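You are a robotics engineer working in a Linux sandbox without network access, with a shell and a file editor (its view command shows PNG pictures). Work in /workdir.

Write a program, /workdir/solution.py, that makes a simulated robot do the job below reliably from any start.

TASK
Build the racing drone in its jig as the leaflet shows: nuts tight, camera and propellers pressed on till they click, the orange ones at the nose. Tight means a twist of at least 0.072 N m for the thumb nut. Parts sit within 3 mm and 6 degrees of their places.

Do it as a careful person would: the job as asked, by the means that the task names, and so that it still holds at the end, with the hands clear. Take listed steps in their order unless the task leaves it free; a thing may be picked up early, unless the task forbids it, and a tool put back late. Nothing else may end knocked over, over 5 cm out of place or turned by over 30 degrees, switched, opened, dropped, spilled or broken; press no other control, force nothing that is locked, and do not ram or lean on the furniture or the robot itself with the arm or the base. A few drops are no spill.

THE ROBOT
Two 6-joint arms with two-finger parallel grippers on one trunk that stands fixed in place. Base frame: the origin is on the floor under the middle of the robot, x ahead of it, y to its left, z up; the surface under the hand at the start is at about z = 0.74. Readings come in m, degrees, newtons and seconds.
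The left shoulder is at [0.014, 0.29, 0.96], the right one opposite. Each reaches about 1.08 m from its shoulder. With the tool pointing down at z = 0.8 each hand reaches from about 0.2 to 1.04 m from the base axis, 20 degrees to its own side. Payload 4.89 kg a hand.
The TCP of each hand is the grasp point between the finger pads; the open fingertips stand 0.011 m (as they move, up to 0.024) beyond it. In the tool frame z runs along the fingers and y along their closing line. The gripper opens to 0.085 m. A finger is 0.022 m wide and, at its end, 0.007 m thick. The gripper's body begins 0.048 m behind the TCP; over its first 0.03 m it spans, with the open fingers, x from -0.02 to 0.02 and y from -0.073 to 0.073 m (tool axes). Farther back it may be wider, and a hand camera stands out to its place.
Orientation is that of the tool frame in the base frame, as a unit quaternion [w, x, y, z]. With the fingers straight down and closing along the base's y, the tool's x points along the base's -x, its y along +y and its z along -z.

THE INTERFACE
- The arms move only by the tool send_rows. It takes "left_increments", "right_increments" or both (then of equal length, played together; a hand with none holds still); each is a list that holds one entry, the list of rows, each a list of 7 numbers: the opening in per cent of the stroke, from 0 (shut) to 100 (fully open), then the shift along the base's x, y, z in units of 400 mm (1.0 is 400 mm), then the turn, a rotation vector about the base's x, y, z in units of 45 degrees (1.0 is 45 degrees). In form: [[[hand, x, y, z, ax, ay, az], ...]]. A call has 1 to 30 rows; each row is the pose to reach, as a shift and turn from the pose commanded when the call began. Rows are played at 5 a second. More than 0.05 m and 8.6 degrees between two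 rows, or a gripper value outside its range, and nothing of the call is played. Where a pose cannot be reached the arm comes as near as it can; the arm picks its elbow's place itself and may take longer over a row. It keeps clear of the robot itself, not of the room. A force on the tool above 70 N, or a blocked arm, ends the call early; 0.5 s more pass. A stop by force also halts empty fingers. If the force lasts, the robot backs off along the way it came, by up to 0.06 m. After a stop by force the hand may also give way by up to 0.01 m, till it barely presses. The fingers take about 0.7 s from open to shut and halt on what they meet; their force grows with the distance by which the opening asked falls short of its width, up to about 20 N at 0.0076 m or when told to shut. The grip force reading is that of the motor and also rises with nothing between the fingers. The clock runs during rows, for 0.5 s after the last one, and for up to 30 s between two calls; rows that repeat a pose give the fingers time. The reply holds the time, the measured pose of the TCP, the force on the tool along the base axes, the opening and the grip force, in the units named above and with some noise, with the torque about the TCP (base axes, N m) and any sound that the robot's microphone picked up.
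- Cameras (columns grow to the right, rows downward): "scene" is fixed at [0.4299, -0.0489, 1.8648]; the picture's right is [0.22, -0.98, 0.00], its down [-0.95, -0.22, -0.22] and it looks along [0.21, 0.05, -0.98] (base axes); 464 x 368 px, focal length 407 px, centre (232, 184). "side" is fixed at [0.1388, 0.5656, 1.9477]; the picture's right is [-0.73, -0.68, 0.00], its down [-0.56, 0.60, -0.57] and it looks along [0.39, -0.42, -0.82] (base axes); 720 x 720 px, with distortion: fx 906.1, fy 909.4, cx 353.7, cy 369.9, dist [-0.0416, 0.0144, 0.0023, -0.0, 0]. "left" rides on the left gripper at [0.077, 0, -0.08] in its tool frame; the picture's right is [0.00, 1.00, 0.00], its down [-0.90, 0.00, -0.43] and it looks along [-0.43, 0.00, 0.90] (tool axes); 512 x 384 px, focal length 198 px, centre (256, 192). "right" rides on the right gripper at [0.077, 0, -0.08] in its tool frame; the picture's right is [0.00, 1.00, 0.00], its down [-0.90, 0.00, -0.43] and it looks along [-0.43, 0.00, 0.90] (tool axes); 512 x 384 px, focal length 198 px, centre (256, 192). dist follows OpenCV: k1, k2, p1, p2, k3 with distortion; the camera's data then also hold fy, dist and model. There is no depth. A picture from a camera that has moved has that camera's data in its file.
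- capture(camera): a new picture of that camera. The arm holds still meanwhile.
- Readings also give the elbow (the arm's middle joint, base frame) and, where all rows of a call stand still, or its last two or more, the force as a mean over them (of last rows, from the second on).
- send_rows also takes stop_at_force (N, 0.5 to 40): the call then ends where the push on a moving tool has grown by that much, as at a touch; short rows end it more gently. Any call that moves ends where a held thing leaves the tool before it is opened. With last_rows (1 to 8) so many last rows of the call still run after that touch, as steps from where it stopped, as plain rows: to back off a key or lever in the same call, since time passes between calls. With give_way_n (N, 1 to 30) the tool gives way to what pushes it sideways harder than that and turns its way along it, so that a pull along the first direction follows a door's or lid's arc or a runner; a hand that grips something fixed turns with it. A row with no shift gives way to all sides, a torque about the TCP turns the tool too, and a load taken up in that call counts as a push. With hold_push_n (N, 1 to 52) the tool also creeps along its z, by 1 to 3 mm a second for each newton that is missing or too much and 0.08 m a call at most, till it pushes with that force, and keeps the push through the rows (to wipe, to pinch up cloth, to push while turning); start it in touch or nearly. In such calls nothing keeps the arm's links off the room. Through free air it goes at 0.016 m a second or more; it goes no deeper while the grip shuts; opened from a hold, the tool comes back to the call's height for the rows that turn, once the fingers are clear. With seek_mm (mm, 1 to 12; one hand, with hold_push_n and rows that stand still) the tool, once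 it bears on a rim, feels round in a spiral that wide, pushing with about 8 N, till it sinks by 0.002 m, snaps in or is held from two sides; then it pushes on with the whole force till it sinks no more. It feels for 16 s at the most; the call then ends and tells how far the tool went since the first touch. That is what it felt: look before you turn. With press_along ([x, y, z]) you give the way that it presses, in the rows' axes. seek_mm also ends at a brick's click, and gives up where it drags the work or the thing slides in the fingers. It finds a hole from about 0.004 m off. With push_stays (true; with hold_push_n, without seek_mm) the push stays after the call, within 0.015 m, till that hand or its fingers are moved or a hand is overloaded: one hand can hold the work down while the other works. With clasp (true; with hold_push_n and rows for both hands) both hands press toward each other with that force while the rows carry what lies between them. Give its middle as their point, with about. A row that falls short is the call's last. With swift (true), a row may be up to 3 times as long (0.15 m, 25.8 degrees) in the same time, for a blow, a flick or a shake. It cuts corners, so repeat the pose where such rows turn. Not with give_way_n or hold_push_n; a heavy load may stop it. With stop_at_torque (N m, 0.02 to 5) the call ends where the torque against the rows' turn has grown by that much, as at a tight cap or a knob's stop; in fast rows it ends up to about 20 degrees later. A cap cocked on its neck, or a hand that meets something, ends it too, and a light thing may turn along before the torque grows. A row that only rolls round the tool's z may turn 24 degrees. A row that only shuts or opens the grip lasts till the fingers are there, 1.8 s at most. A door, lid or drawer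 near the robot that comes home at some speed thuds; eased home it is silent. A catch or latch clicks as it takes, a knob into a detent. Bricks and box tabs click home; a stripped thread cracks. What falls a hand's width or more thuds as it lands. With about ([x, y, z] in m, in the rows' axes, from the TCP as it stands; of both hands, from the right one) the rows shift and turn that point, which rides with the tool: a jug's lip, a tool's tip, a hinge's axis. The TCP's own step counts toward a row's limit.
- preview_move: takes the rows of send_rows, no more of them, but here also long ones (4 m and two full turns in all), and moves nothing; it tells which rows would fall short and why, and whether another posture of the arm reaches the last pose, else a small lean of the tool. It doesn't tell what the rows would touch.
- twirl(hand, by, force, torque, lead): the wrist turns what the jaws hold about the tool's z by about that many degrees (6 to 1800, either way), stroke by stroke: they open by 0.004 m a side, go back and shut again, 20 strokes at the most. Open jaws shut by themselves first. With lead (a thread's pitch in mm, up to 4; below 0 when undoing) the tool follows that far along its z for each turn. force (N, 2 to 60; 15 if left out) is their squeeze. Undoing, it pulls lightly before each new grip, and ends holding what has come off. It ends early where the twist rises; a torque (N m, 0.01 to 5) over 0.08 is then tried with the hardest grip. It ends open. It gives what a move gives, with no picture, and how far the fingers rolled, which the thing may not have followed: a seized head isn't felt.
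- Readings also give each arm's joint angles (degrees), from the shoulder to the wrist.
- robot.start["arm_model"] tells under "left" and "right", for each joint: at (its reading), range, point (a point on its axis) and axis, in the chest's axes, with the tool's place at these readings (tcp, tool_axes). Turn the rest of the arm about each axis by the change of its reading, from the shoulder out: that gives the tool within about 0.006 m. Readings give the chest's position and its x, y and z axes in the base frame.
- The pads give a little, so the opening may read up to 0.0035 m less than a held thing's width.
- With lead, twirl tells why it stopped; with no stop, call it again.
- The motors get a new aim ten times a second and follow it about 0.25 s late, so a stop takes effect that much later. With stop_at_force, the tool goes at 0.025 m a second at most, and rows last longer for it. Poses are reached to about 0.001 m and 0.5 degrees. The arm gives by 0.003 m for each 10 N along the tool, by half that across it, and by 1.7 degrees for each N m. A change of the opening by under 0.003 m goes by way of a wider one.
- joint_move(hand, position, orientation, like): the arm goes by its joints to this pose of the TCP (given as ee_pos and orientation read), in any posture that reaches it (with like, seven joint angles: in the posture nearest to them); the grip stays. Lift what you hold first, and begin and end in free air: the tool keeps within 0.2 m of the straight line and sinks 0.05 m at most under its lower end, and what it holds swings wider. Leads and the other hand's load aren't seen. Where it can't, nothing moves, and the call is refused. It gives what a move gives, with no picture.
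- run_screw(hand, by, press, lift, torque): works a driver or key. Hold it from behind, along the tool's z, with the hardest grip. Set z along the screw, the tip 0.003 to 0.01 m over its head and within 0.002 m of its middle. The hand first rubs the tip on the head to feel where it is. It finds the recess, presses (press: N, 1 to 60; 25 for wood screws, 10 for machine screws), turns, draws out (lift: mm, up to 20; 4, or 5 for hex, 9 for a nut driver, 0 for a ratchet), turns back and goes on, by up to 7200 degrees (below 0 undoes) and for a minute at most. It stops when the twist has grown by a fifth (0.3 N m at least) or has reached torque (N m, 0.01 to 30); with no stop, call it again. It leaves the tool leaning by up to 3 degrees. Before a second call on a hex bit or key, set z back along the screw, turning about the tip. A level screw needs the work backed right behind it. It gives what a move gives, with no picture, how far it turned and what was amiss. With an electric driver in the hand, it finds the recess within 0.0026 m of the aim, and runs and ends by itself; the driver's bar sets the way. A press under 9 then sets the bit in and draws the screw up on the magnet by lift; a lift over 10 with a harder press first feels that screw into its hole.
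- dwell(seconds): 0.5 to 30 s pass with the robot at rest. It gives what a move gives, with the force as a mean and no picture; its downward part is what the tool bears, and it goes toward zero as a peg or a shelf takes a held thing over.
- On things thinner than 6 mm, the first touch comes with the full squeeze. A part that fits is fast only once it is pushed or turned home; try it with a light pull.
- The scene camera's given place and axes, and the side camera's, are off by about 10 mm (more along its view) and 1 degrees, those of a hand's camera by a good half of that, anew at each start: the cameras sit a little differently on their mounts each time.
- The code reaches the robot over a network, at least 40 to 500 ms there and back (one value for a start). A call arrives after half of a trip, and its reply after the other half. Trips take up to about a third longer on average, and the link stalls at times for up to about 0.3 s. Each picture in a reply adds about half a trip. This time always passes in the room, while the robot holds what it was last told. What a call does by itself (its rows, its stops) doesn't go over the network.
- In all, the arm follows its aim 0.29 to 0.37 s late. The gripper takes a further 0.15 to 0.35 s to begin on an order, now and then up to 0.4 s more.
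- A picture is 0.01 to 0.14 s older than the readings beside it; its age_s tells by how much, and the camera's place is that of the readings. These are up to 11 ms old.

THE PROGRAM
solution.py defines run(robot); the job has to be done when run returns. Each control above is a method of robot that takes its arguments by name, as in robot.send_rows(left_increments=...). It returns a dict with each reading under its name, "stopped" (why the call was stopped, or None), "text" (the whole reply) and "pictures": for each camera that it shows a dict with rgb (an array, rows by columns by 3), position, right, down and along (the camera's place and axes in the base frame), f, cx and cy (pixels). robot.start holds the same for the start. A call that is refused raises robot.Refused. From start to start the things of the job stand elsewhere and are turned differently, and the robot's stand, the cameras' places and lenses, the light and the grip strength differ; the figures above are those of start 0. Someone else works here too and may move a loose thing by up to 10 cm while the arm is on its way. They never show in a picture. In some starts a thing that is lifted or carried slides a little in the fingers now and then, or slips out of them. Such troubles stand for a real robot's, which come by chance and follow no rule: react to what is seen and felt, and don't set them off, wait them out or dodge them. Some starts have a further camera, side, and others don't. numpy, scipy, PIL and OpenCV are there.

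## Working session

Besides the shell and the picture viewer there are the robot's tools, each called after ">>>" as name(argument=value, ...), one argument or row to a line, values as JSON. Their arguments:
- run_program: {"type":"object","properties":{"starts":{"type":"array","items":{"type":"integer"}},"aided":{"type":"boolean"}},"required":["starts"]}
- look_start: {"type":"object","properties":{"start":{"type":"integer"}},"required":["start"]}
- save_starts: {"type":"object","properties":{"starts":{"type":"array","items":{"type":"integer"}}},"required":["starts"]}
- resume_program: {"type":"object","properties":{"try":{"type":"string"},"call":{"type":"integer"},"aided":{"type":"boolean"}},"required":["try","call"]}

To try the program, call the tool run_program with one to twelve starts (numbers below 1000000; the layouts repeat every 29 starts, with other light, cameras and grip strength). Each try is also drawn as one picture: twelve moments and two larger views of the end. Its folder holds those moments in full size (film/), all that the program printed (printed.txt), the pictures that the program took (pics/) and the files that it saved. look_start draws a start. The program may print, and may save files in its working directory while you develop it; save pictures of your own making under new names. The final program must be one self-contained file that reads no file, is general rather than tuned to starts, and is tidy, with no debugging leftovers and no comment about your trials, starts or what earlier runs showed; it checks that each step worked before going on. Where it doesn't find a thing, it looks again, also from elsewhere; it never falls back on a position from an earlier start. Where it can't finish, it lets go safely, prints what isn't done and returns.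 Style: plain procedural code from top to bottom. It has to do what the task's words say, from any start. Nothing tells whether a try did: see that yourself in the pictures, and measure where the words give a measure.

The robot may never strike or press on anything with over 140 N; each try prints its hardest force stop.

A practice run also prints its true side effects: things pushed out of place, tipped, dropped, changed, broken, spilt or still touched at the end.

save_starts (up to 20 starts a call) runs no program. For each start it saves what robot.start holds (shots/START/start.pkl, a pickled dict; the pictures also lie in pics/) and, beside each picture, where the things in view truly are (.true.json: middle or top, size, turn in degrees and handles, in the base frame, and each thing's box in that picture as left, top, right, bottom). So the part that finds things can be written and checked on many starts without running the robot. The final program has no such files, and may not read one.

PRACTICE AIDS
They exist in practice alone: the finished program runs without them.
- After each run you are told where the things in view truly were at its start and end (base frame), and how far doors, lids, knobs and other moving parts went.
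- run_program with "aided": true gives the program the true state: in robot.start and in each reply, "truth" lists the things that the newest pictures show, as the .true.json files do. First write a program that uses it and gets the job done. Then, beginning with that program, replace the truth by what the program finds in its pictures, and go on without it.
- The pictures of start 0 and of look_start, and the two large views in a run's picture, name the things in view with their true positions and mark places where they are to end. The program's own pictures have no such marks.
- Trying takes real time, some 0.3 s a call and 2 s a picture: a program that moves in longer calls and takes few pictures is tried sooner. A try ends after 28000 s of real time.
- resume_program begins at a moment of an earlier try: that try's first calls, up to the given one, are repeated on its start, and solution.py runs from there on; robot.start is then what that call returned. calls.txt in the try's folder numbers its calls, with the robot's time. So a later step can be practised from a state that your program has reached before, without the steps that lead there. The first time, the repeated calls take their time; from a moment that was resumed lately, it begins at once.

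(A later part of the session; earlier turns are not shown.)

>>> run_program(
  starts=[174,175,177,188,191,193,194,195,197,198,199,201],
)

```text
start 174: the program ran to its end; ended at 1266 s after 667 calls; force stops 0; side effects: none; picture: runs/029_start174/film.png
truly, at the start (base frame, m): motor arm middle [0.512, 0.198, 0.757], turned -40.0 degrees; motor arm middle [0.931, 0.012, 0.757], turned 73.0 degrees; motor arm middle [0.541, 0.054, 0.757], turned 119.0 degrees; motor arm middle [0.83, 0.197, 0.757], turned -99.0 degrees; speed controller middle [0.595, 0.331, 0.744], turned -158.0 degrees; flight controller middle [0.749, 0.29, 0.744], turned -82.0 degrees; standoff middle [0.755, -0.492, 0.755], turned 158.0 degrees; standoff middle [0.916, -0.084, 0.755], turned 137.0 degrees; standoff middle [0.759, -0.407, 0.755], turned -163.0 degrees; standoff middle [0.631, -0.269, 0.755], turned 124.0 degrees; top plate middle [0.642, -0.458, 0.745], turned 137.0 degrees; push-on propeller middle [0.599, -0.194, 0.748], turned -165.0 degrees; push-on propeller middle [0.788, -0.232, 0.748], turned -87.0 degrees; push-on propeller middle [0.728, -0.236, 0.748], turned -102.0 degrees; push-on propeller middle [0.834, -0.251, 0.748], turned -88.0 degrees; thumb nut middle [0.971, -0.271, 0.745], turned 157.0 degrees
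truly, at the end (base frame, m): motor arm middle [0.822, -0.083, 0.782], turned -44.0 degrees; motor arm middle [0.711, 0.025, 0.782], turned 136.0 degrees; motor arm middle [0.821, 0.025, 0.782], turned 45.0 degrees; motor arm middle [0.714, -0.084, 0.782], turned -134.0 degrees; speed controller middle [0.777, -0.03, 0.776], turned -89.0 degrees; flight controller middle [0.767, -0.03, 0.785], turned -89.0 degrees; standoff middle [0.801, -0.063, 0.786], turned 159.0 degrees; standoff middle [0.733, -0.064, 0.786], turned 156.0 degrees; standoff middle [0.732, 0.004, 0.786], turned -155.0 degrees; standoff middle [0.801, 0.004, 0.786], turned 112.0 degrees; top plate middle [0.766, -0.029, 0.806], turned 91.0 degrees; push-on propeller middle [0.677, 0.058, 0.799], turned 135.0 degrees; push-on propeller middle [0.855, 0.059, 0.799], turned -135.0 degrees; push-on propeller middle [0.681, -0.119, 0.799], turned -135.0 degrees; push-on propeller middle [0.856, -0.116, 0.799], turned -45.0 degrees; thumb nut middle [0.733, 0.004, 0.809], turned 125.0 degrees
MB 375 real 2856 cpu 26 The drone is built.

start 175: the program ran to its end; ended at 1424 s after 745 calls; force stops 0; side effects: none; picture: runs/029_start175/film.png
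truly, at the start (base frame, m): motor arm middle [0.6, 0.128, 0.757], turned -30.0 degrees; motor arm middle [0.702, 0.175, 0.757], turned 85.0 degrees; motor arm middle [0.518, -0.045, 0.757], turned -129.0 degrees; motor arm middle [0.833, 0.122, 0.757], turned -178.0 degrees; speed controller middle [0.669, 0.325, 0.744], turned 146.0 degrees; flight controller middle [0.968, 0.226, 0.744], turned -79.0 degrees; standoff middle [0.865, -0.09, 0.755], turned 24.0 degrees; standoff middle [0.665, -0.212, 0.755], turned -63.0 degrees; standoff middle [0.899, -0.065, 0.755], turned 118.0 degrees; standoff middle [0.681, -0.179, 0.763], turned -80.0 degrees; top plate middle [0.573, -0.297, 0.745], turned -170.0 degrees; push-on propeller middle [0.65, -0.298, 0.748], turned -93.0 degrees; push-on propeller middle [0.748, -0.326, 0.748], turned -82.0 degrees; push-on propeller middle [0.693, -0.31, 0.748], turned -90.0 degrees; push-on propeller middle [0.805, -0.323, 0.748], turned -83.0 degrees; thumb nut middle [0.933, -0.322, 0.745], turned -68.0 degrees
truly, at the end (base frame, m): motor arm middle [0.772, -0.026, 0.782], turned 44.0 degrees; motor arm middle [0.662, -0.025, 0.782], turned 135.0 degrees; motor arm middle [0.771, -0.134, 0.782], turned -45.0 degrees; motor arm middle [0.662, -0.133, 0.782], turned -136.0 degrees; speed controller middle [0.727, -0.079, 0.776], turned -90.0 degrees; flight controller middle [0.717, -0.079, 0.785], turned -90.0 degrees; standoff middle [0.683, -0.113, 0.786], turned 21.0 degrees; standoff middle [0.683, -0.045, 0.786], turned -67.0 degrees; standoff middle [0.75, -0.113, 0.786], turned 122.0 degrees; standoff middle [0.751, -0.046, 0.786], turned -83.0 degrees; top plate middle [0.717, -0.079, 0.806], turned -90.0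 degrees; push-on propeller middle [0.628, 0.009, 0.799], turned -45.0 degrees; push-on propeller middle [0.805, -0.168, 0.799], turned -45.0 degrees; push-on propeller middle [0.627, -0.166, 0.799], turned -135.0 degrees; push-on propeller middle [0.806, 0.007, 0.799], turned -135.0 degrees; thumb nut middle [0.683, -0.046, 0.809], turned -100.0 degrees
MB 339 real 2986 cpu 33 The drone is built.

start 177: the program ran to its end; ended at 1399 s after 684 calls; force stops 0; side effects: none; picture: runs/029_start177/film.png
truly, at the start (base frame, m): motor arm middle [0.516, 0.255, 0.757], turned 157.0 degrees; motor arm middle [0.954, 0.409, 0.757], turned -95.0 degrees; motor arm middle [0.817, 0.463, 0.757], turned -146.0 degrees; motor arm middle [0.782, 0.261, 0.757], turned -67.0 degrees; speed controller middle [0.511, 0.132, 0.744], turned -16.0 degrees; flight controller middle [0.591, 0.387, 0.744], turned -90.0 degrees; standoff middle [0.673, -0.431, 0.755], turned -105.0 degrees; standoff middle [0.65, -0.349, 0.765], turned 12.0 degrees; standoff middle [0.653, -0.103, 0.746], turned -174.0 degrees; standoff middle [0.6, -0.244, 0.755], turned -18.0 degrees; top plate middle [0.637, -0.334, 0.745], turned -90.0 degrees; push-on propeller middle [0.533, -0.194, 0.748], turned 79.0 degrees; push-on propeller middle [0.694, -0.193, 0.748], turned -102.0 degrees; push-on propeller middle [0.637, -0.196, 0.748], turned -87.0 degrees; push-on propeller middle [0.747, -0.247, 0.748], turned -84.0 degrees; thumb nut middle [0.863, -0.232, 0.745], turned -23.0 degrees
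truly, at the end (base frame, m): motor arm middle [0.722, 0.075, 0.782], turned 46.0 degrees; motor arm middle [0.613, 0.075, 0.782], turned 135.0 degrees; motor arm middle [0.613, -0.034, 0.782], turned -135.0 degrees; motor arm middle [0.722, -0.034, 0.782], turned -45.0 degrees; speed controller middle [0.678, 0.019, 0.776], turned -90.0 degrees; flight controller middle [0.668, 0.019, 0.785], turned -90.0 degrees; standoff middle [0.634, -0.014, 0.786], turned -109.0 degrees; standoff middle [0.634, 0.054, 0.786], turned 22.0 degrees; standoff middle [0.701, -0.014, 0.786], turned -97.0 degrees; standoff middle [0.702, 0.054, 0.786], turned -23.0 degrees; top plate middle [0.667, 0.02, 0.806], turned -90.0 degrees; push-on propeller middle [0.58, -0.068, 0.799], turned 45.0 degrees; push-on propeller middle [0.755, 0.109, 0.799], turned -135.0 degrees; push-on propeller middle [0.579, 0.108, 0.799], turned -45.0 degrees; push-on propeller middle [0.756, -0.068, 0.799], turned -45.0 degrees; thumb nut middle [0.633, -0.014, 0.809], turned -41.0 degrees
MB 193 real 2921 cpu 21 The drone is built.

start 188: the program ran to its end; ended at 1489 s after 678 calls; force stops 0; side effects: none; picture: runs/029_start188/film.png
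truly, at the start (base frame, m): motor arm middle [0.652, 0.241, 0.757], turned -27.0 degrees; motor arm middle [0.371, 0.129, 0.757], turned -13.0 degrees; motor arm middle [0.74, 0.425, 0.757], turned -177.0 degrees; motor arm middle [0.796, 0.177, 0.757], turned 88.0 degrees; speed controller middle [0.878, 0.388, 0.744], turned 139.0 degrees; flight controller middle [0.534, 0.342, 0.744], turned -107.0 degrees; standoff middle [0.533, -0.281, 0.755], turned -175.0 degrees; standoff middle [0.707, -0.064, 0.763], turned 28.0 degrees; standoff middle [0.602, -0.308, 0.755], turned -82.0 degrees; standoff middle [0.71, -0.11, 0.755], turned -160.0 degrees; top plate middle [0.482, -0.155, 0.745], turned 162.0 degrees; push-on propeller middle [0.603, -0.178, 0.748], turned -83.0 degrees; push-on propeller middle [0.704, -0.23, 0.748], turned -85.0 degrees; push-on propeller middle [0.653, -0.172, 0.748], turned -99.0 degrees; push-on propeller middle [0.752, -0.225, 0.748], turned -95.0 degrees; thumb nut middle [0.864, -0.234, 0.745], turned -97.0 degrees
truly, at the end (base frame, m): motor arm middle [0.612, 0.075, 0.782], turned 135.0 degrees; motor arm middle [0.722, -0.033, 0.782], turned -44.0 degrees; motor arm middle [0.613, -0.035, 0.782], turned -135.0 degrees; motor arm middle [0.721, 0.075, 0.782], turned 45.0 degrees; speed controller middle [0.677, 0.02, 0.776], turned -90.0 degrees; flight controller middle [0.667, 0.02, 0.785], turned -90.0 degrees; standoff middle [0.633, 0.054, 0.786], turned -171.0 degrees; standoff middle [0.701, 0.054, 0.786], turned 22.0 degrees; standoff middle [0.701, -0.013, 0.786], turned -77.0 degrees; standoff middle [0.634, -0.014, 0.786], turned -159.0 degrees; top plate middle [0.667, 0.02, 0.806], turned 90.0 degrees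; push-on propeller middle [0.579, 0.109, 0.799], turned -45.0 degrees; push-on propeller middle [0.756, -0.067, 0.799], turned -45.0 degrees; push-on propeller middle [0.58, -0.069, 0.799], turned -135.0 degrees; push-on propeller middle [0.754, 0.109, 0.799], turned -135.0 degrees; thumb nut middle [0.634, -0.014, 0.809], turned -120.0 degrees
MB 317 real 3115 cpu 28 The drone is built.

start 191: the program ran to its end; ended at 1503 s after 743 calls; force stops 0; side effects: none; picture: runs/029_start191/film.png
truly, at the start (base frame, m): motor arm middle [0.72, 0.275, 0.757], turned -171.0 degrees; motor arm middle [0.495, 0.111, 0.757], turned -101.0 degrees; motor arm middle [0.752, 0.362, 0.757], turned 166.0 degrees; motor arm middle [0.435, 0.255, 0.757], turned 112.0 degrees; speed controller middle [0.582, 0.355, 0.744], turned -75.0 degrees; flight controller middle [0.611, 0.162, 0.744], turned 115.0 degrees; standoff middle [0.844, -0.25, 0.755], turned -160.0 degrees; standoff middle [0.74, 0.153, 0.755], turned -84.0 degrees; standoff middle [0.917, -0.265, 0.755], turned -50.0 degrees; standoff middle [0.579, -0.37, 0.755], turned -86.0 degrees; top plate middle [0.488, -0.386, 0.745], turned -157.0 degrees; push-on propeller middle [0.426, -0.16, 0.748], turned -79.0 degrees; push-on propeller middle [0.645, -0.217, 0.748], turned -100.0 degrees; push-on propeller middle [0.555, -0.227, 0.748], turned -63.0 degrees; push-on propeller middle [0.71, -0.22, 0.748], turned -85.0 degrees; thumb nut middle [0.677, -0.312, 0.745], turned -63.0 degrees
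truly, at the end (base frame, m): motor arm middle [0.671, -0.034, 0.782], turned -46.0 degrees; motor arm middle [0.562, -0.033, 0.782], turned -136.0 degrees; motor arm middle [0.563, 0.076, 0.782], turned 134.0 degrees; motor arm middle [0.672, 0.074, 0.782], turned 45.0 degrees; speed controller middle [0.627, 0.02, 0.776], turned -92.0 degrees; flight controller middle [0.617, 0.02, 0.785], turned -92.0 degrees; standoff middle [0.583, -0.013, 0.786], turned -159.0 degrees; standoff middle [0.651, 0.054, 0.786], turned -82.0 degrees; standoff middle [0.65, -0.014, 0.786], turned -50.0 degrees; standoff middle [0.584, 0.055, 0.786], turned -68.0 degrees; top plate middle [0.617, 0.021, 0.806], turned -91.0 degrees; push-on propeller middle [0.528, -0.066, 0.799], turned -135.0 degrees; push-on propeller middle [0.706, 0.108, 0.799], turned -135.0 degrees; push-on propeller middle [0.53, 0.11, 0.799], turned -46.0 degrees; push-on propeller middle [0.704, -0.068, 0.799], turned -46.0 degrees; thumb nut middle [0.652, 0.054, 0.809], turned -81.0 degrees
MB 340 real 3208 cpu 34 The drone is built.

start 193: the program ran to its end; ended at 1319 s after 646 calls; force stops 0; side effects: none; picture: runs/029_start193/film.png
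truly, at the start (base frame, m): motor arm middle [0.593, 0.169, 0.757], turned 10.0 degrees; motor arm middle [0.488, 0.271, 0.757], turned 30.0 degrees; motor arm middle [1.01, 0.3, 0.757], turned 173.0 degrees; motor arm middle [0.946, 0.466, 0.757], turned -88.0 degrees; speed controller middle [0.884, 0.356, 0.744], turned 16.0 degrees; flight controller middle [0.76, 0.196, 0.744], turned 43.0 degrees; standoff middle [0.869, -0.284, 0.765], turned -67.0 degrees; standoff middle [0.746, -0.466, 0.755], turned -124.0 degrees; standoff middle [0.733, -0.05, 0.763], turned 13.0 degrees; standoff middle [0.751, -0.305, 0.755], turned 14.0 degrees; top plate middle [0.707, -0.373, 0.745], turned 94.0 degrees; push-on propeller middle [0.577, -0.209, 0.748], turned 48.0 degrees; push-on propeller middle [0.75, -0.174, 0.748], turned -82.0 degrees; push-on propeller middle [0.688, -0.177, 0.748], turned -91.0 degrees; push-on propeller middle [0.797, -0.206, 0.748], turned -93.0 degrees; thumb nut middle [0.941, -0.273, 0.745], turned 152.0 degrees
truly, at the end (base frame, m): motor arm middle [0.771, -0.034, 0.782], turned -45.0 degrees; motor arm middle [0.771, 0.075, 0.782], turned 45.0 degrees; motor arm middle [0.662, 0.075, 0.782], turned 135.0 degrees; motor arm middle [0.662, -0.033, 0.782], turned -135.0 degrees; speed controller middle [0.726, 0.021, 0.776], turned -91.0 degrees; flight controller middle [0.717, 0.021, 0.785], turned -91.0 degrees; standoff middle [0.683, -0.013, 0.786], turned -67.0 degrees; standoff middle [0.75, -0.013, 0.786], turned -128.0 degrees; standoff middle [0.75, 0.054, 0.786], turned 13.0 degrees; standoff middle [0.683, 0.055, 0.786], turned 18.0 degrees; top plate middle [0.716, 0.021, 0.806], turned 90.0 degrees; push-on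 propeller middle [0.629, -0.067, 0.799], turned 45.0 degrees; push-on propeller middle [0.805, -0.067, 0.799], turned -45.0 degrees; push-on propeller middle [0.628, 0.109, 0.799], turned -45.0 degrees; push-on propeller middle [0.804, 0.109, 0.799], turned -135.0 degrees; thumb nut middle [0.683, 0.055, 0.809], turned 113.0 degrees
MB 191 real 3141 cpu 22 The drone is built.

start 194: the program ran to its end; ended at 1315 s after 643 calls; force stops 0; side effects: none; picture: runs/029_start194/film.png
truly, at the start (base frame, m): motor arm middle [0.452, 0.229, 0.757], turned -24.0 degrees; motor arm middle [0.491, 0.101, 0.757], turned -47.0 degrees; motor arm middle [0.822, 0.316, 0.757], turned 167.0 degrees; motor arm middle [0.811, 0.035, 0.757], turned 66.0 degrees; speed controller middle [0.696, 0.25, 0.744], turned 117.0 degrees; flight controller middle [0.454, 0.338, 0.744], turned 72.0 degrees; standoff middle [0.949, -0.397, 0.755], turned 3.0 degrees; standoff middle [0.687, 0.124, 0.763], turned 35.0 degrees; standoff middle [0.572, -0.422, 0.755], turned -53.0 degrees; standoff middle [0.731, -0.267, 0.755], turned 158.0 degrees; top plate middle [0.626, -0.334, 0.745], turned -88.0 degrees; push-on propeller middle [0.477, -0.121, 0.748], turned 51.0 degrees; push-on propeller middle [0.685, -0.186, 0.748], turned -86.0 degrees; push-on propeller middle [0.607, -0.186, 0.748], turned -116.0 degrees; push-on propeller middle [0.753, -0.173, 0.748], turned 78.0 degrees; thumb nut middle [0.762, -0.277, 0.745], turned 149.0 degrees
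truly, at the end (base frame, m): motor arm middle [0.614, -0.035, 0.782], turned -134.0 degrees; motor arm middle [0.721, -0.034, 0.782], turned -45.0 degrees; motor arm middle [0.612, 0.074, 0.782], turned 135.0 degrees; motor arm middle [0.721, 0.074, 0.782], turned 45.0 degrees; speed controller middle [0.677, 0.02, 0.776], turned -89.0 degrees; flight controller middle [0.667, 0.02, 0.785], turned -89.0 degrees; standoff middle [0.633, -0.014, 0.786], turned 0.0 degrees; standoff middle [0.7, 0.054, 0.786], turned 26.0 degrees; standoff middle [0.701, -0.014, 0.786], turned -55.0 degrees; standoff middle [0.633, 0.054, 0.786], turned 158.0 degrees; top plate middle [0.667, 0.02, 0.806], turned -89.0 degrees; push-on propeller middle [0.581, -0.07, 0.799], turned 45.0 degrees; push-on propeller middle [0.755, 0.108, 0.799], turned -135.0 degrees; push-on propeller middle [0.579, 0.108, 0.799], turned -45.0 degrees; push-on propeller middle [0.755, -0.068, 0.799], turned 135.0 degrees; thumb nut middle [0.632, 0.054, 0.809], turned 152.0 degrees
MB 317 real 2947 cpu 23 The drone is built.

start 195: the program ran to its end; ended at 1463 s after 707 calls; force stops 0; side effects: none; picture: runs/029_start195/film.png
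truly, at the start (base frame, m): motor arm middle [0.412, 0.0, 0.757], turned -38.0 degrees; motor arm middle [0.367, 0.178, 0.757], turned 104.0 degrees; motor arm middle [0.795, 0.438, 0.757], turned -105.0 degrees; motor arm middle [0.651, 0.315, 0.757], turned 77.0 degrees; speed controller middle [0.477, 0.194, 0.744], turned 16.0 degrees; flight controller middle [0.658, 0.181, 0.744], turned -125.0 degrees; standoff middle [0.476, -0.154, 0.755], turned 179.0 degrees; standoff middle [0.715, -0.006, 0.763], turned 20.0 degrees; standoff middle [0.665, -0.36, 0.755], turned -133.0 degrees; standoff middle [0.733, -0.198, 0.755], turned 165.0 degrees; top plate middle [0.887, -0.334, 0.745], turned 52.0 degrees; push-on propeller middle [0.444, -0.225, 0.748], turned -26.0 degrees; push-on propeller middle [0.653, -0.207, 0.748], turned -88.0 degrees; push-on propeller middle [0.538, -0.186, 0.748], turned -93.0 degrees; push-on propeller middle [0.691, -0.194, 0.748], turned -88.0 degrees; thumb nut middle [0.771, -0.345, 0.745], turned -78.0 degrees
truly, at the end (base frame, m): motor arm middle [0.671, -0.035, 0.782], turned -45.0 degrees; motor arm middle [0.563, 0.074, 0.782], turned 135.0 degrees; motor arm middle [0.563, -0.034, 0.782], turned -135.0 degrees; motor arm middle [0.671, 0.074, 0.782], turned 45.0 degrees; speed controller middle [0.627, 0.02, 0.776], turned -90.0 degrees; flight controller middle [0.617, 0.02, 0.785], turned -90.0 degrees; standoff middle [0.583, 0.054, 0.786], turned 179.0 degrees; standoff middle [0.651, 0.054, 0.786], turned 22.0 degrees; standoff middle [0.65, -0.014, 0.786], turned -137.0 degrees; standoff middle [0.583, -0.014, 0.786], turned 170.0 degrees; top plate middle [0.616, 0.02, 0.806], turned 90.0 degrees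; push-on propeller middle [0.529, 0.108, 0.799], turned -45.0 degrees; push-on propeller middle [0.705, 0.108, 0.799], turned -135.0 degrees; push-on propeller middle [0.529, -0.068, 0.799], turned -135.0 degrees; push-on propeller middle [0.705, -0.068, 0.799], turned -45.0 degrees; thumb nut middle [0.583, 0.054, 0.809], turned -76.0 degrees
MB 310 real 2984 cpu 32 The drone is built.

start 197: the program ran to its end; ended at 1422 s after 731 calls; force stops 0; side effects: none; picture: runs/029_start197/film.png
truly, at the start (base frame, m): motor arm middle [0.557, 0.153, 0.757], turned 24.0 degrees; motor arm middle [0.602, 0.269, 0.757], turned -9.0 degrees; motor arm middle [0.882, 0.367, 0.757], turned 163.0 degrees; motor arm middle [0.906, 0.215, 0.757], turned -75.0 degrees; speed controller middle [0.617, 0.352, 0.744], turned 65.0 degrees; flight controller middle [0.745, 0.176, 0.744], turned -109.0 degrees; standoff middle [0.69, -0.391, 0.755], turned 70.0 degrees; standoff middle [0.826, -0.324, 0.746], turned -85.0 degrees; standoff middle [0.611, -0.361, 0.755], turned -97.0 degrees; standoff middle [0.806, -0.051, 0.763], turned 122.0 degrees; top plate middle [0.763, -0.328, 0.745], turned -88.0 degrees; push-on propeller middle [0.652, -0.181, 0.748], turned -79.0 degrees; push-on propeller middle [0.791, -0.194, 0.748], turned -88.0 degrees; push-on propeller middle [0.716, -0.188, 0.748], turned -76.0 degrees; push-on propeller middle [0.852, -0.185, 0.748], turned 85.0 degrees; thumb nut middle [0.867, -0.309, 0.745], turned 77.0 degrees
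truly, at the end (base frame, m): motor arm middle [0.821, 0.074, 0.782], turned 45.0 degrees; motor arm middle [0.821, -0.035, 0.782], turned -45.0 degrees; motor arm middle [0.712, 0.074, 0.782], turned 135.0 degrees; motor arm middle [0.712, -0.035, 0.782], turned -135.0 degrees; speed controller middle [0.777, 0.019, 0.776], turned -90.0 degrees; flight controller middle [0.767, 0.019, 0.785], turned -90.0 degrees; standoff middle [0.732, -0.014, 0.786], turned 68.0 degrees; standoff middle [0.8, -0.014, 0.786], turned -24.0 degrees; standoff middle [0.732, 0.054, 0.786], turned -97.0 degrees; standoff middle [0.8, 0.054, 0.786], turned 127.0 degrees; top plate middle [0.766, 0.02, 0.806], turned -90.0 degrees; push-on propeller middle [0.678, 0.108, 0.799], turned -45.0 degrees; push-on propeller middle [0.855, -0.068, 0.799], turned -45.0 degrees; push-on propeller middle [0.679, -0.069, 0.799], turned -135.0 degrees; push-on propeller middle [0.854, 0.108, 0.799], turned 46.0 degrees; thumb nut middle [0.801, 0.053, 0.809], turned 20.0 degrees
MB 191 real 2956 cpu 23 The drone is built.

start 198: the program ran to its end; ended at 1319 s after 629 calls; force stops 0; side effects: none; picture: runs/029_start198/film.png
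truly, at the start (base frame, m): motor arm middle [0.401, 0.108, 0.757], turned -12.0 degrees; motor arm middle [0.603, 0.225, 0.757], turned 107.0 degrees; motor arm middle [0.827, 0.39, 0.757], turned 132.0 degrees; motor arm middle [0.709, 0.219, 0.757], turned 89.0 degrees; speed controller middle [0.634, 0.385, 0.744], turned 169.0 degrees; flight controller middle [0.504, 0.283, 0.744], turned -112.0 degrees; standoff middle [0.755, -0.372, 0.765], turned 123.0 degrees; standoff middle [0.788, -0.377, 0.755], turned -85.0 degrees; standoff middle [0.683, -0.106, 0.763], turned 2.0 degrees; standoff middle [0.55, -0.246, 0.755], turned -175.0 degrees; top plate middle [0.716, -0.532, 0.745], turned -15.0 degrees; push-on propeller middle [0.528, -0.369, 0.748], turned -15.0 degrees; push-on propeller middle [0.645, -0.239, 0.748], turned -84.0 degrees; push-on propeller middle [0.465, -0.127, 0.748], turned -62.0 degrees; push-on propeller middle [0.706, -0.26, 0.748], turned -88.0 degrees; thumb nut middle [0.657, -0.408, 0.745], turned -99.0 degrees
truly, at the end (base frame, m): motor arm middle [0.671, -0.085, 0.782], turned -45.0 degrees; motor arm middle [0.562, -0.084, 0.782], turned -135.0 degrees; motor arm middle [0.563, 0.024, 0.782], turned 134.0 degrees; motor arm middle [0.671, 0.024, 0.782], turned 45.0 degrees; speed controller middle [0.627, -0.031, 0.776], turned -90.0 degrees; flight controller middle [0.616, -0.031, 0.785], turned -90.0 degrees; standoff middle [0.65, -0.064, 0.786], turned 115.0 degrees; standoff middle [0.583, -0.064, 0.786], turned -85.0 degrees; standoff middle [0.651, 0.004, 0.786], turned 2.0 degrees; standoff middle [0.583, 0.004, 0.786], turned 180.0 degrees; top plate middle [0.616, -0.03, 0.806], turned -90.0 degrees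; push-on propeller middle [0.528, -0.118, 0.799], turned 45.0 degrees; push-on propeller middle [0.704, -0.119, 0.799], turned -45.0 degrees; push-on propeller middle [0.529, 0.058, 0.799], turned -45.0 degrees; push-on propeller middle [0.705, 0.058, 0.799], turned -135.0 degrees; thumb nut middle [0.583, 0.004, 0.809], turned -109.0 degrees
MB 343 real 3155 cpu 25 The drone is built.

start 199: the program ran to its end; ended at 1431 s after 723 calls; force stops 0; side effects: none; picture: runs/029_start199/film.png
truly, at the start (base frame, m): motor arm middle [0.527, 0.177, 0.757], turned -41.0 degrees; motor arm middle [0.847, 0.462, 0.757], turned -71.0 degrees; motor arm middle [0.498, 0.316, 0.757], turned -114.0 degrees; motor arm middle [0.824, 0.311, 0.757], turned -8.0 degrees; speed controller middle [0.832, 0.2, 0.744], turned 12.0 degrees; flight controller middle [0.696, 0.383, 0.744], turned -78.0 degrees; standoff middle [0.836, -0.311, 0.755], turned 77.0 degrees; standoff middle [0.769, 0.125, 0.763], turned -116.0 degrees; standoff middle [0.87, -0.046, 0.755], turned 27.0 degrees; standoff middle [0.947, -0.252, 0.755], turned -91.0 degrees; top plate middle [0.506, -0.144, 0.745], turned 143.0 degrees; push-on propeller middle [0.63, -0.18, 0.748], turned -102.0 degrees; push-on propeller middle [0.75, -0.211, 0.748], turned -97.0 degrees; push-on propeller middle [0.688, -0.176, 0.748], turned -91.0 degrees; push-on propeller middle [0.802, -0.176, 0.748], turned -79.0 degrees; thumb nut middle [0.776, -0.331, 0.745], turned -18.0 degrees
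truly, at the end (base frame, m): motor arm middle [0.77, -0.036, 0.782], turned -47.0 degrees; motor arm middle [0.664, 0.075, 0.782], turned 134.0 degrees; motor arm middle [0.662, -0.034, 0.782], turned -135.0 degrees; motor arm middle [0.773, 0.073, 0.782], turned 43.0 degrees; speed controller middle [0.727, 0.019, 0.776], turned -91.0 degrees; flight controller middle [0.717, 0.019, 0.785], turned -91.0 degrees; standoff middle [0.684, 0.054, 0.786], turned 67.0 degrees; standoff middle [0.752, 0.053, 0.786], turned -114.0 degrees; standoff middle [0.682, -0.014, 0.786], turned 22.0 degrees; standoff middle [0.75, -0.015, 0.786], turned -94.0 degrees; top plate middle [0.716, 0.02, 0.806], turned 89.0 degrees; push-on propeller middle [0.628, -0.068, 0.799], turned -135.0 degrees; push-on propeller middle [0.808, 0.106, 0.799], turned -136.0 degrees; push-on propeller middle [0.631, 0.11, 0.799], turned -46.0 degrees; push-on propeller middle [0.802, -0.071, 0.799], turned -46.0 degrees; thumb nut middle [0.684, 0.055, 0.809], turned -17.0 degrees
MB 191 real 2980 cpu 21 The drone is built.

start 201: the program ran to its end; ended at 1484 s after 752 calls; force stops 0; side effects: none; picture: runs/029_start201/film.png
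truly, at the start (base frame, m): motor arm middle [1.064, 0.275, 0.757], turned 86.0 degrees; motor arm middle [0.619, 0.264, 0.757], turned 146.0 degrees; motor arm middle [0.773, 0.208, 0.757], turned 101.0 degrees; motor arm middle [0.913, 0.092, 0.757], turned 100.0 degrees; speed controller middle [0.755, 0.389, 0.744], turned -24.0 degrees; flight controller middle [0.638, 0.162, 0.744], turned -9.0 degrees; standoff middle [0.765, 0.106, 0.755], turned -138.0 degrees; standoff middle [0.702, 0.048, 0.763], turned -11.0 degrees; standoff middle [0.92, -0.07, 0.755], turned -36.0 degrees; standoff middle [0.945, -0.169, 0.755], turned -54.0 degrees; top plate middle [0.665, -0.503, 0.745], turned 139.0 degrees; push-on propeller middle [0.521, -0.196, 0.748], turned 127.0 degrees; push-on propeller middle [0.801, -0.269, 0.748], turned -96.0 degrees; push-on propeller middle [0.636, -0.211, 0.748], turned -140.0 degrees; push-on propeller middle [0.861, -0.284, 0.748], turned -97.0 degrees; thumb nut middle [0.781, -0.422, 0.745], turned 126.0 degrees
truly, at the end (base frame, m): motor arm middle [0.713, 0.024, 0.782], turned 135.0 degrees; motor arm middle [0.822, -0.084, 0.782], turned -44.0 degrees; motor arm middle [0.822, 0.024, 0.782], turned 45.0 degrees; motor arm middle [0.713, -0.086, 0.782], turned -135.0 degrees; speed controller middle [0.777, -0.031, 0.776], turned -90.0 degrees; flight controller middle [0.767, -0.031, 0.785], turned -90.0 degrees; standoff middle [0.734, 0.004, 0.786], turned -137.0 degrees; standoff middle [0.802, 0.003, 0.786], turned -6.0 degrees; standoff middle [0.733, -0.065, 0.786], turned -36.0 degrees; standoff middle [0.801, -0.064, 0.786], turned -59.0 degrees; top plate middle [0.768, -0.031, 0.806], turned 90.0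 degrees; push-on propeller middle [0.679, 0.057, 0.799], turned 135.0 degrees; push-on propeller middle [0.856, 0.057, 0.799], turned -135.0 degrees; push-on propeller middle [0.68, -0.12, 0.799], turned -135.0 degrees; push-on propeller middle [0.857, -0.118, 0.799], turned -45.0 degrees; thumb nut middle [0.733, 0.003, 0.809], turned 142.0 degrees
MB 308 real 3200 cpu 30 The drone is built.
```

```bash
cd /workdir; for s in 199 191 194 174; do echo == $s; grep -E "^jig|drone|centred|motor|STRADDLE|straddle" runs/029_start$s/out.txt | sed -E 's/ +/ /g; s/stock.*//; s/err \[[^]]*\] //' | cut -c1-150; done; echo; grep -c "LOST" runs/029_*/out.txt | tr '\n' ' '; grep -E "LOST|NOT |failed|no room|DRAG|LANDED|NO MOVE" runs/029_*/out.txt | sed -E 's/ +/ /g; s/err \[[^]]*\] //; s/runs.029_//; s/.out.txt//' | cut -c1-130
```

```text
== 199
jig [716.79 20.08 740. -0.05] 
 drone [ 0.1 -0.89 -1. ] 0.68 rel [-0.8 2.5 1.2 2.4] [-3.7 -0.2 -0.5 0.9]
 #490 t=955.8 r=10 centred 1: F [-0.5 -1.1 0.6] T [-0.02, -0.03, 0.03] gap 27.9
 drone [ 0.36 -0.82 -1.38] 0.72 rel [-0.1 0.5 2. 3.1] [-3.9 -2.8 -0.6 0.9]
 #501 t=977.1 r=9 centred 2: F [1.6 0.3 0.5] T [-0.01, 0.02, -0.01] gap 28.0
 drone [ 0.21 -0.62 -1.03] 0.75 rel [-0.6 0.1 -1. 2.5] [-3.4 -2.4 -3. 0.8]
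 #515 t=1003.1 r=9 centred 3: F [-0.2 1. 0.8] T [-0.01, 0.03, -0.02] gap 27.8
 drone [ 0.25 -0.46 -1.16] 0.75 rel [-0.7 0.1 -0.6 -1.2] [-3.7 -2.5 -3. -3.2]
 drone [ 0.23 -0.66 0.1 ] 0.72 rel [-0.9 -1.1 -1.4 -4.3] [-1.3 -1.2 -0.9 -3.4]
 #540 t=1068.5 r=6 centred 2: F [-0.3 0.8 -0.1] T [0.01, 0.01, 0.0] gap 27.9
 drone [ 0.85 -0.94 0.06] 0.76 rel [ 0.3 -1. 0.3 -4.4] [-0.8 -0.9 0.5 -3. ]
 #554 t=1094.6 r=7 centred 3: F [ 0.6 -0.6 -0.3] T [0.0, -0.01, 0.02] gap 28.2
 drone [ 0.75 -0.47 -0.17] 0.68 rel [ 0.2 -0.3 0.8 1. ] [-1. -0.5 0.2 1.5]
 drone [-0.53 0.37 0.07] 0.75 rel [-0.9 -1.3 -0.4 1.4] [-0.1 -1.2 -0.1 1. ]
 drone [-0.02 -0.68 -0.74] 0.75 rel [-0.8 -1.2 0. 1.6] [-2.9 -3.3 -1.1 0.5]
 drone [ 0.09 -0.13 -1.08] 0.73 rel [-1.3 -1.8 -0.3 1.5] [-3.8 -4.2 -2.6 -0.7]
 #609 t=1241.5 r=5 centred 0: F [1.1 0.2 0.1] T [0.02, -0.03, -0.01] gap 27.8
 drone [-0.11 1.15 -0.31] 0.73 rel [ 0.3 -0.3 1.4 3.3] [ 0.5 -0.2 -0. 1.8]
 #619 t=1261.6 r=5 centred 3: F [ 0. -0.8 0.2] T [0.0, 0.04, -0.03] gap 28.2
 drone [-0.07 0.82 -0.83] 0.66 rel [-0.8 -0.7 0.3 2.3] [-2. -2. -2. -0.1]
 motor [ 1.2 -1.17]
 motor [-2.17 -1.21]
 motor [1.2 0.93]
 motor [0.41 0.19]
The drone is built.
== 191
jig [616.81 20.3 740. -0.06] 
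 drone [-0.42 -0.38 -0.14] 0.68 rel [-0. 2.4 2.3 0.4] [-0.3 1.5 2.5 0.1]
 #544 t=1092.7 r=13 centred 1: F [ 0.2 -0.5 -0.3] T [0.0, 0.01, -0.05] gap 28.2
 drone [ 0.12 0.13 -0.63] 0.75 rel [1.2 0.9 4.3 1.8] [-0.1 -0.3 2.8 0.4]
 #554 t=1112.7 r=16 centred 2: F [ 0.2 -0.9 -0.1] T [-0.03, -0.02, -0.03] gap 27.7
 drone [-0.01 0.39 -0.65] 0.7 rel [1.1 0.8 0.2 1.4] [-0. -0.4 -1.5 -0.3]
 #567 t=1136.7 r=15 centred 3: F [ 0.8 0.4 -0.4] T [-0.02, -0.04, 0.02] gap 28.4
 drone [-0.18 0.39 -0.53] 0.8 rel [ 0.5 0.6 0.1 -0.7] [-0.2 -0.4 -1.2 -2.2]
 drone [ 0.16 -0.26 -0.98] 0.73 rel [ 2.1 1.7 2. -0. ] [-0.3 -0.5 -0.1 -1.9]
 #586 t=1190.0 r=7 centred 0: F [ 0.4 1.3 -0.6] T [0.0, 0.02, 0.03] gap 27.9
 drone [ 0.33 -0.42 -1.21] 0.78 rel [1. 0.4 0.8 0.3] [-2.1 -2.3 -1.7 -1.8]
 drone [ 0.66 0.31 -0.63] 0.77 rel [1.2 0.5 1. 0.8] [-0.4 -0.2 -1. -0.4]
 drone [ 0.25 0.47 -1.48] 0.7 rel [0.9 0.1 1.4 1.4] [-2.1 -2.6 -2.3 -2. ]
 drone [ 0.42 0.5 -1.4 ] 0.75 rel [ 0.6 -0.3 1.7 1.2] [-2.4 -2.7 -2. -1.9]
 #634 t=1329.8 r=5 centred 0: F [ 0.9 -0.2 0.7] T [0.0, -0.01, 0.0] gap 28.1
 drone [-0.11 0.35 -0.09] 0.6 rel [ 0.2 -0.6 -0.3 -0.4] [ 0.3 -0.7 -0.7 -0.9]
 motor [-0.59 -0.17]
 motor [-1.3 0.94]
 motor [0.36 0.75]
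 motor [-0.26 1.49]
The drone is built.
== 194
jig [666.93 20. 740. -0.07] 
 drone [ 0.14 0.13 -0.95] 0.67 rel [0.2 3.2 3.6 2.6] [-1.9 1.3 1.3 0.5]
 #470 t=949.2 r=3 centred 1: F [-0.2 0.7 -0.6] T [-0.02, -0.02, -0.01] gap 27.9
 drone [ 0.02 -0.53 -0.91] 0.7 rel [ 0.2 -0.1 3.5 2.4] [-2.2 -2.4 1.9 0.9]
 #482 t=972.5 r=14 centred 2: F [-0.1 -0.4 0.3] T [-0.02, 0.0, 0.0] gap 28.1
 drone [0.88 0.48 0.05] 0.7 rel [-1.3 -2.4 -0.9 0.8] [-1.4 -1.3 -1.7 1.2]
 drone [-0.33 0.3 0.17] 0.5 rel [-2.7 -2. -1.1 1.1] [-1.9 -1.6 -0.7 1. ]
 #509 t=1035.2 r=7 centred 0: F [ 0.8 -0.3 -0.4] T [0.01, 0.01, -0.05] gap 28.0
 drone [-0.29 -0.04 0.74] 0.53 rel [-1.1 -0.5 -0.8 -0.2] [0.7 0.9 1. 1.3]
 drone [-0.6 0.36 0.22] 0.65 rel [-2.1 -1.2 -1.1 1.1] [-0.9 -0.9 -0.4 0.9]
 drone [0.74 0.37 0.56] 0.67 rel [-2.4 -2.1 -1.2 0.3] [-1.5 -0.1 -0.7 1.7]
 drone [-0.96 0.14 0.35] 0.65 rel [-2. -0.9 -1.1 1.2] [-0.5 -0.7 0.2 1.2]
 motor [ 0.04 -0.94]
 motor [-1.43 0.22]
 motor [0.07 0.26]
 motor [ 2.34 -1.17]
The drone is built.
== 174
jig [766.87 -29.77 740. -0.09] 
 drone [ 0.26 -0.72 -0.49] 0.72 rel [2.6 1.2 0.9 0.3] [ 0.8 -0.1 0.2 -0.1]
 #497 t=926.7 r=12 centred 0: F [-0.2 0.2 0.3] T [0.01, -0.04, 0.0] gap 27.7
 drone [ 0.29 -0.38 -0.32] 0.69 rel [-0.6 1.4 1. 0.5] [-1.8 0.7 0.4 0.3]
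 #507 t=947.0 r=14 centred 1: F [ 1.1 -0.8 -0.8] T [0.01, 0.01, -0.05] gap 27.8
 drone [ 0.32 -0.58 -0.33] 0.66 rel [-0.5 0. 0.7 0.5] [-1.9 -0.9 0.1 0.4]
 drone [ 0.09 -0.47 -0.38] 0.8 rel [-1.1 0.4 0.9 0.2] [-2.3 -0.7 0.3 -0.3]
 drone [-0.08 -0.3 -0.84] 0.61 rel [-0.4 0.7 1.2 1.6] [-2.4 -1.4 -0.4 -0.1]
 drone [-0.07 -0.28 -1.15] 0.77 rel [-0.8 0.4 1.1 0.9] [-3.4 -2.4 -1.2 -1.5]
 drone [ 0.19 -0.58 -1.74] 0.75 rel [0.5 1.6 1.4 1.9] [-3.9 -2.5 -2.1 -1.3]
 #569 t=1116.2 r=9 centred 0: F [1.1 0.4 0.4] T [-0.02, -0.03, 0.0] gap 28.1
 drone [-0.37 1.11 0.21] 0.78 rel [-1. 0.3 1.2 1.5] [0.5 1.2 1.1 0.9]
 motor [-0.97 0.32]
 motor [-0.11 2.17]
 motor [-1.91 -0.01]
 motor [ 1.97 -0.67]
The drone is built.

runs/029_start174/out.txt:1 runs/029_start175/out.txt:0 runs/029_start177/out.txt:0 runs/029_start188/out.txt:1 runs/029_start191/out.txt:2 runs/029_start193/out.txt:0 runs/029_start194/out.txt:0 runs/029_start195/out.txt:2 runs/029_start197/out.txt:0 runs/029_start198/out.txt:1 runs/029_start199/out.txt:0 runs/029_start201/out.txt:1 start174: #327 t=517.1 r=2 LOST: F [-0.5 0. -0.6] T [-0.07, -0.01, -0.01] gap 0.2 stopped in row 8 (right hand): the held thing le
start175: NOT SEATED
start175: LANDED
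start175:NO MOVE []
start175:NO MOVE []
start177: #191 t=336.5 r=5 NOT ON: F [-0.2 0.4 0.4] T [0.0, 0.01, 0.01] gap 18.9
start188: #114 t=208.4 r=3 LOST: F [ 0. 1.3 -0.6] T [-0.2, 0.09, 0.02] gap 0.0 heard: thud stopped in row 12 (left hand): the held
start191: #96 t=162.6 r=2 LOST: F [ 0.7 2.4 -1.8] T [-0.16, 0.1, 0.0] gap 0.1 stopped in row 8 (left hand): the held thing left th
start191: #267 t=478.2 r=2 NOT ON: F [ 0.4 -0.2 -0.6] T [-0.01, 0.01, 0.0] gap 19.0
start191: #394 t=693.7 r=7 LOST: F [0.1 0.7 0.6] T [-0.02, -0.03, 0.0] gap 0.1 stopped in row 16 (right hand): the held thing left
start191: LANDED
start194:NO MOVE []
start195: #93 t=178.1 r=3 LOST: F [ 0.4 -0.4 -0.8] T [0.02, 0.0, 0.0] gap 0.0 stopped in row 8 (left hand): the held thing left th
start195: #151 t=277.5 r=2 LOST: F [-2.3 0.5 1.5] T [-0.12, -0.16, -0.02] gap 0.0 stopped in row 7 (left hand): the held thing lef
start195: #175 t=318.0 r=7 NOT ON: F [-0.8 -0.2 -0.6] T [-0.04, -0.01, -0.02] gap 16.4
start197: no room
start197: #219 t=368.3 r=4 NOT ON: F [0. 0.1 0.5] T [0.01, -0.01, -0.04] gap 19.1
start197:NO MOVE []
start198: #278 t=480.4 r=4 LOST: F [ 0.3 -0.1 0.1] T [-0.03, 0.01, 0.02] gap 7.1
start198: #551 t=1190.0 r=2 NOT ON: F [-0.4 0.8 -0.3] T [0.0, -0.02, -0.01] gap 14.7
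start201: #84 t=133.9 r=2 NOT ON: F [-0.4 -0.4 -0.5] T [0.0, 0.04, 0.03] gap 16.3
start201: #182 t=293.7 r=5 NOT ON: F [ 0.3 -0.2 -0.5] T [0.01, 0.01, -0.01] gap 0.0 stopped in row 4 (left hand): the held thing l
start201: #182 t=293.7 r=5 LOST: F [ 0.3 -0.2 -0.5] T [0.01, 0.01, -0.01] gap 0.0 stopped in row 4 (left hand): the held thing lef
```

View /workdir/runs/029_start199/film.png

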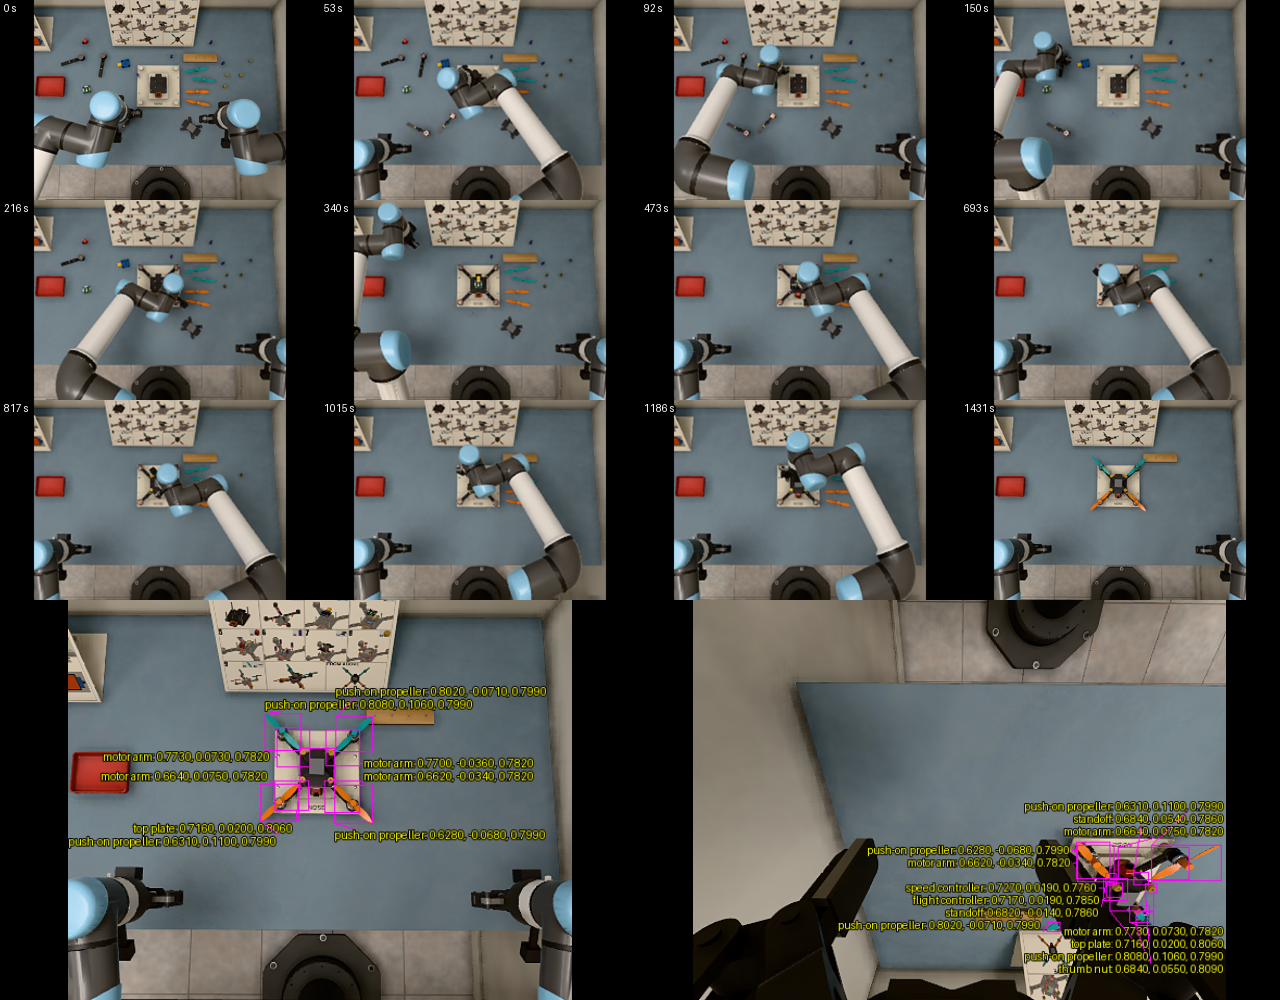

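```bash
cd /workdir; ls runs/029_start199 | grep -v ^ck; ls runs/029_start199/film; grep -B12 -A6 "NOT SEATED" runs/029_start175/out.txt | sed -E 's/ +/ /g; s/err \[[^]]*\] //' | cut -c1-170; for s in 177 191 197 198 195 201; do echo = $s; grep -B3 "NOT ON" runs/029_start$s/out.txt | sed -E 's/ +/ /g; s/err \[[^]]*\] //' | cut -c1-130; done
```

```text
calls.txt
film
film.png
log.pk2
out.txt
pics
printed.txt
solution.py
00_0s.png
01_53s.png
02_92s.png
03_150s.png
04_216s.png
05_340s.png
06_473s.png
07_693s.png
08_817s.png
09_1015s.png
10_1186s.png
11_1431s.png
 seated [-0.22 0.16 0. -0.28] 0.76 0.53
CHECKPOINT 294 built 11 cpu 12
MOVE top plate right final 5 [ 572.86 -296.56 740. 99.63] [0 0] tool [ 9.63 0. -0. ] -> [ 716.92 -79.5 800.5 -179.94] [90.06 0. 0. ]
 examine top plate [0.86 0.86] [ 572.96 -296.23 740. 99.69] 0.84 moved [0.09 0.33 0. ] raw 0.0
 examine top plate [0.68 0.72] [ 572.79 -296.42 740. 99.88] 0.77 moved [-0.16 -0.18 0. ] raw -1.2
 #302 t=475.8 r=2 shut: F [ 0.4 -1. 1.5] T [0.01, 0.0, 0.03] gap 40.3
 load False [-0.58 0.19 1.14] [-0.17 0.85 0.08] 0.84 px 0.75
 load True [-0.12 -0.02 0.47] [-0.12 -0.11 -0.02] 0.6 px 0.31
 #311 t=488.4 r=1 settled: F [-0.7 0. -0.8] T [0.0, 0.03, 0.01] gap 40.3
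 #312 t=491.8 r=15 touch 0.9 side [-0.22 -0.22]: F [-0.5 -0.7 0.6] T [0.0, -0.05, -0.03] gap 40.3 stopped in row 14 (right hand): FORCE
 seated [0.62 0.54 0. 0.11] 0.46 0.22
 seated [0.33 0.13 0. 0.31] 0.47 0.2
 NOT SEATED
 hunt 319 top plate [716.92 -79.5 805.05] []
 track 326 top plate 3 [ 12.14 -54.16 8. ] -> [ 7.38 -54.1 12.35] (0, 0) tilt 0 score 0.08 met 0.08 False True
 track 333 top plate 3 [ 0. 0. 65.05] -> [-0.13 -0.32 64.04] (0, 0) tilt 1 score 0.48 met 0.59 True True
 LANDED
CHECKPOINT 333 built 12 cpu 14
MOVE nut right final 12 [ 802.65 -492.81 739.3 5. ] [0 0] tool [-85. -0. -0.] -> [750.88 -45.46 803.7 0.06] [-89.94 -0. -0. ]
= 177
 #187 t=330.3 r=2 shut: F [0.2 0.2 0.1] T [0.03, -0.04, 0.01] gap 18.9
 load False [-0.28 0.06 -1.04] [ 0.04 -0.7 0.07] 0.94 px 1.38
 load True [ 1.06 -0. 0.91] [ 0.01 -0.35 -0.12] 0.3 px 2.72
 #191 t=336.5 r=5 NOT ON: F [-0.2 0.4 0.4] T [0.0, 0.01, 0.01] gap 18.9
= 191
 #262 t=469.4 r=2 shut: F [ 0.1 -0.2 0.4] T [0.0, 0.03, -0.02] gap 19.3
 load False [ 0.99 0. -1.09] [ 0.04 -1.39 0.34] 0.73 px 0.46
 load True [1. 0.08 0.84] [-0.05 -0.13 0.86] 0.28 px 2.24
 #267 t=478.2 r=2 NOT ON: F [ 0.4 -0.2 -0.6] T [-0.01, 0.01, 0.0] gap 19.0
= 197
 #215 t=363.4 r=3 shut: F [-0.6 1. 1.3] T [-0.01, 0.0, -0.03] gap 19.4
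 load False [ 1.11 0.02 -1.19] [ 0.03 -0.77 -0.47] 0.76 px 0.54
 load True [-1.31 -0. -1.52] [-0.08 0.24 1.14] 0.44 px 3.84
 #219 t=368.3 r=4 NOT ON: F [0. 0.1 0.5] T [0.01, -0.01, -0.04] gap 19.1
= 198
 #547 t=1185.5 r=1 shut: F [0.8 0. 0.6] T [-0.01, 0.0, 0.02] gap 14.7
 load False [-0.22 -0.03 0.36] [-0.24 0.21 -0.38] 0.87 px 0.39
 load True [-0.49 0.25 1.6 ] [ 0.55 1.86 -2.95] 0.82 px 3.39
 #551 t=1190.0 r=2 NOT ON: F [-0.4 0.8 -0.3] T [0.0, -0.02, -0.01] gap 14.7
= 195
 #171 t=313.3 r=3 shut: F [ 0.7 0. -0.2] T [0.03, 0.01, 0.0] gap 16.4
 load False [0.09 0.21 0.23] [-0.5 -0.74 0.08] 0.9 px 0.76
 load True [-0.05 0.02 1.14] [-0.1 -3.86 -0.02] 0.76 px 2.64
 #175 t=318.0 r=7 NOT ON: F [-0.8 -0.2 -0.6] T [-0.04, -0.01, -0.02] gap 16.4
= 201
 #79 t=125.5 r=1 shut: F [-0.6 -0.1 0. ] T [0.01, 0.03, -0.01] gap 16.3
 load False [ 0.31 -0.11 -0.2 ] [-0.07 -0.91 -0.03] 0.78 px 0.98
 load True [0.8 0.04 0.63] [ 0.44 -1.04 0.15] 0.55 px 1.98
 #84 t=133.9 r=2 NOT ON: F [-0.4 -0.4 -0.5] T [0.0, 0.04, 0.03] gap 16.3
--
 load True [-0.56 0.03 1.62] [ 0.05 1.74 -0.24] 0.69 px 1.28
 #181 t=292.4 r=4 settled: F [-0.1 0.9 -0.8] T [0.02, 0.01, -0.02] gap 16.1
 #182 t=293.7 r=5 touch 50.0 side [ 0.19 -0.02]: F [ 0.3 -0.2 -0.5] T [0.01, 0.01, -0.01] gap 0.0 stopped in row 4 (left hand): th
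 #182 t=293.7 r=5 NOT ON: F [ 0.3 -0.2 -0.5] T [0.01, 0.01, -0.01] gap 0.0 stopped in row 4 (left hand): the held thing left the t
```

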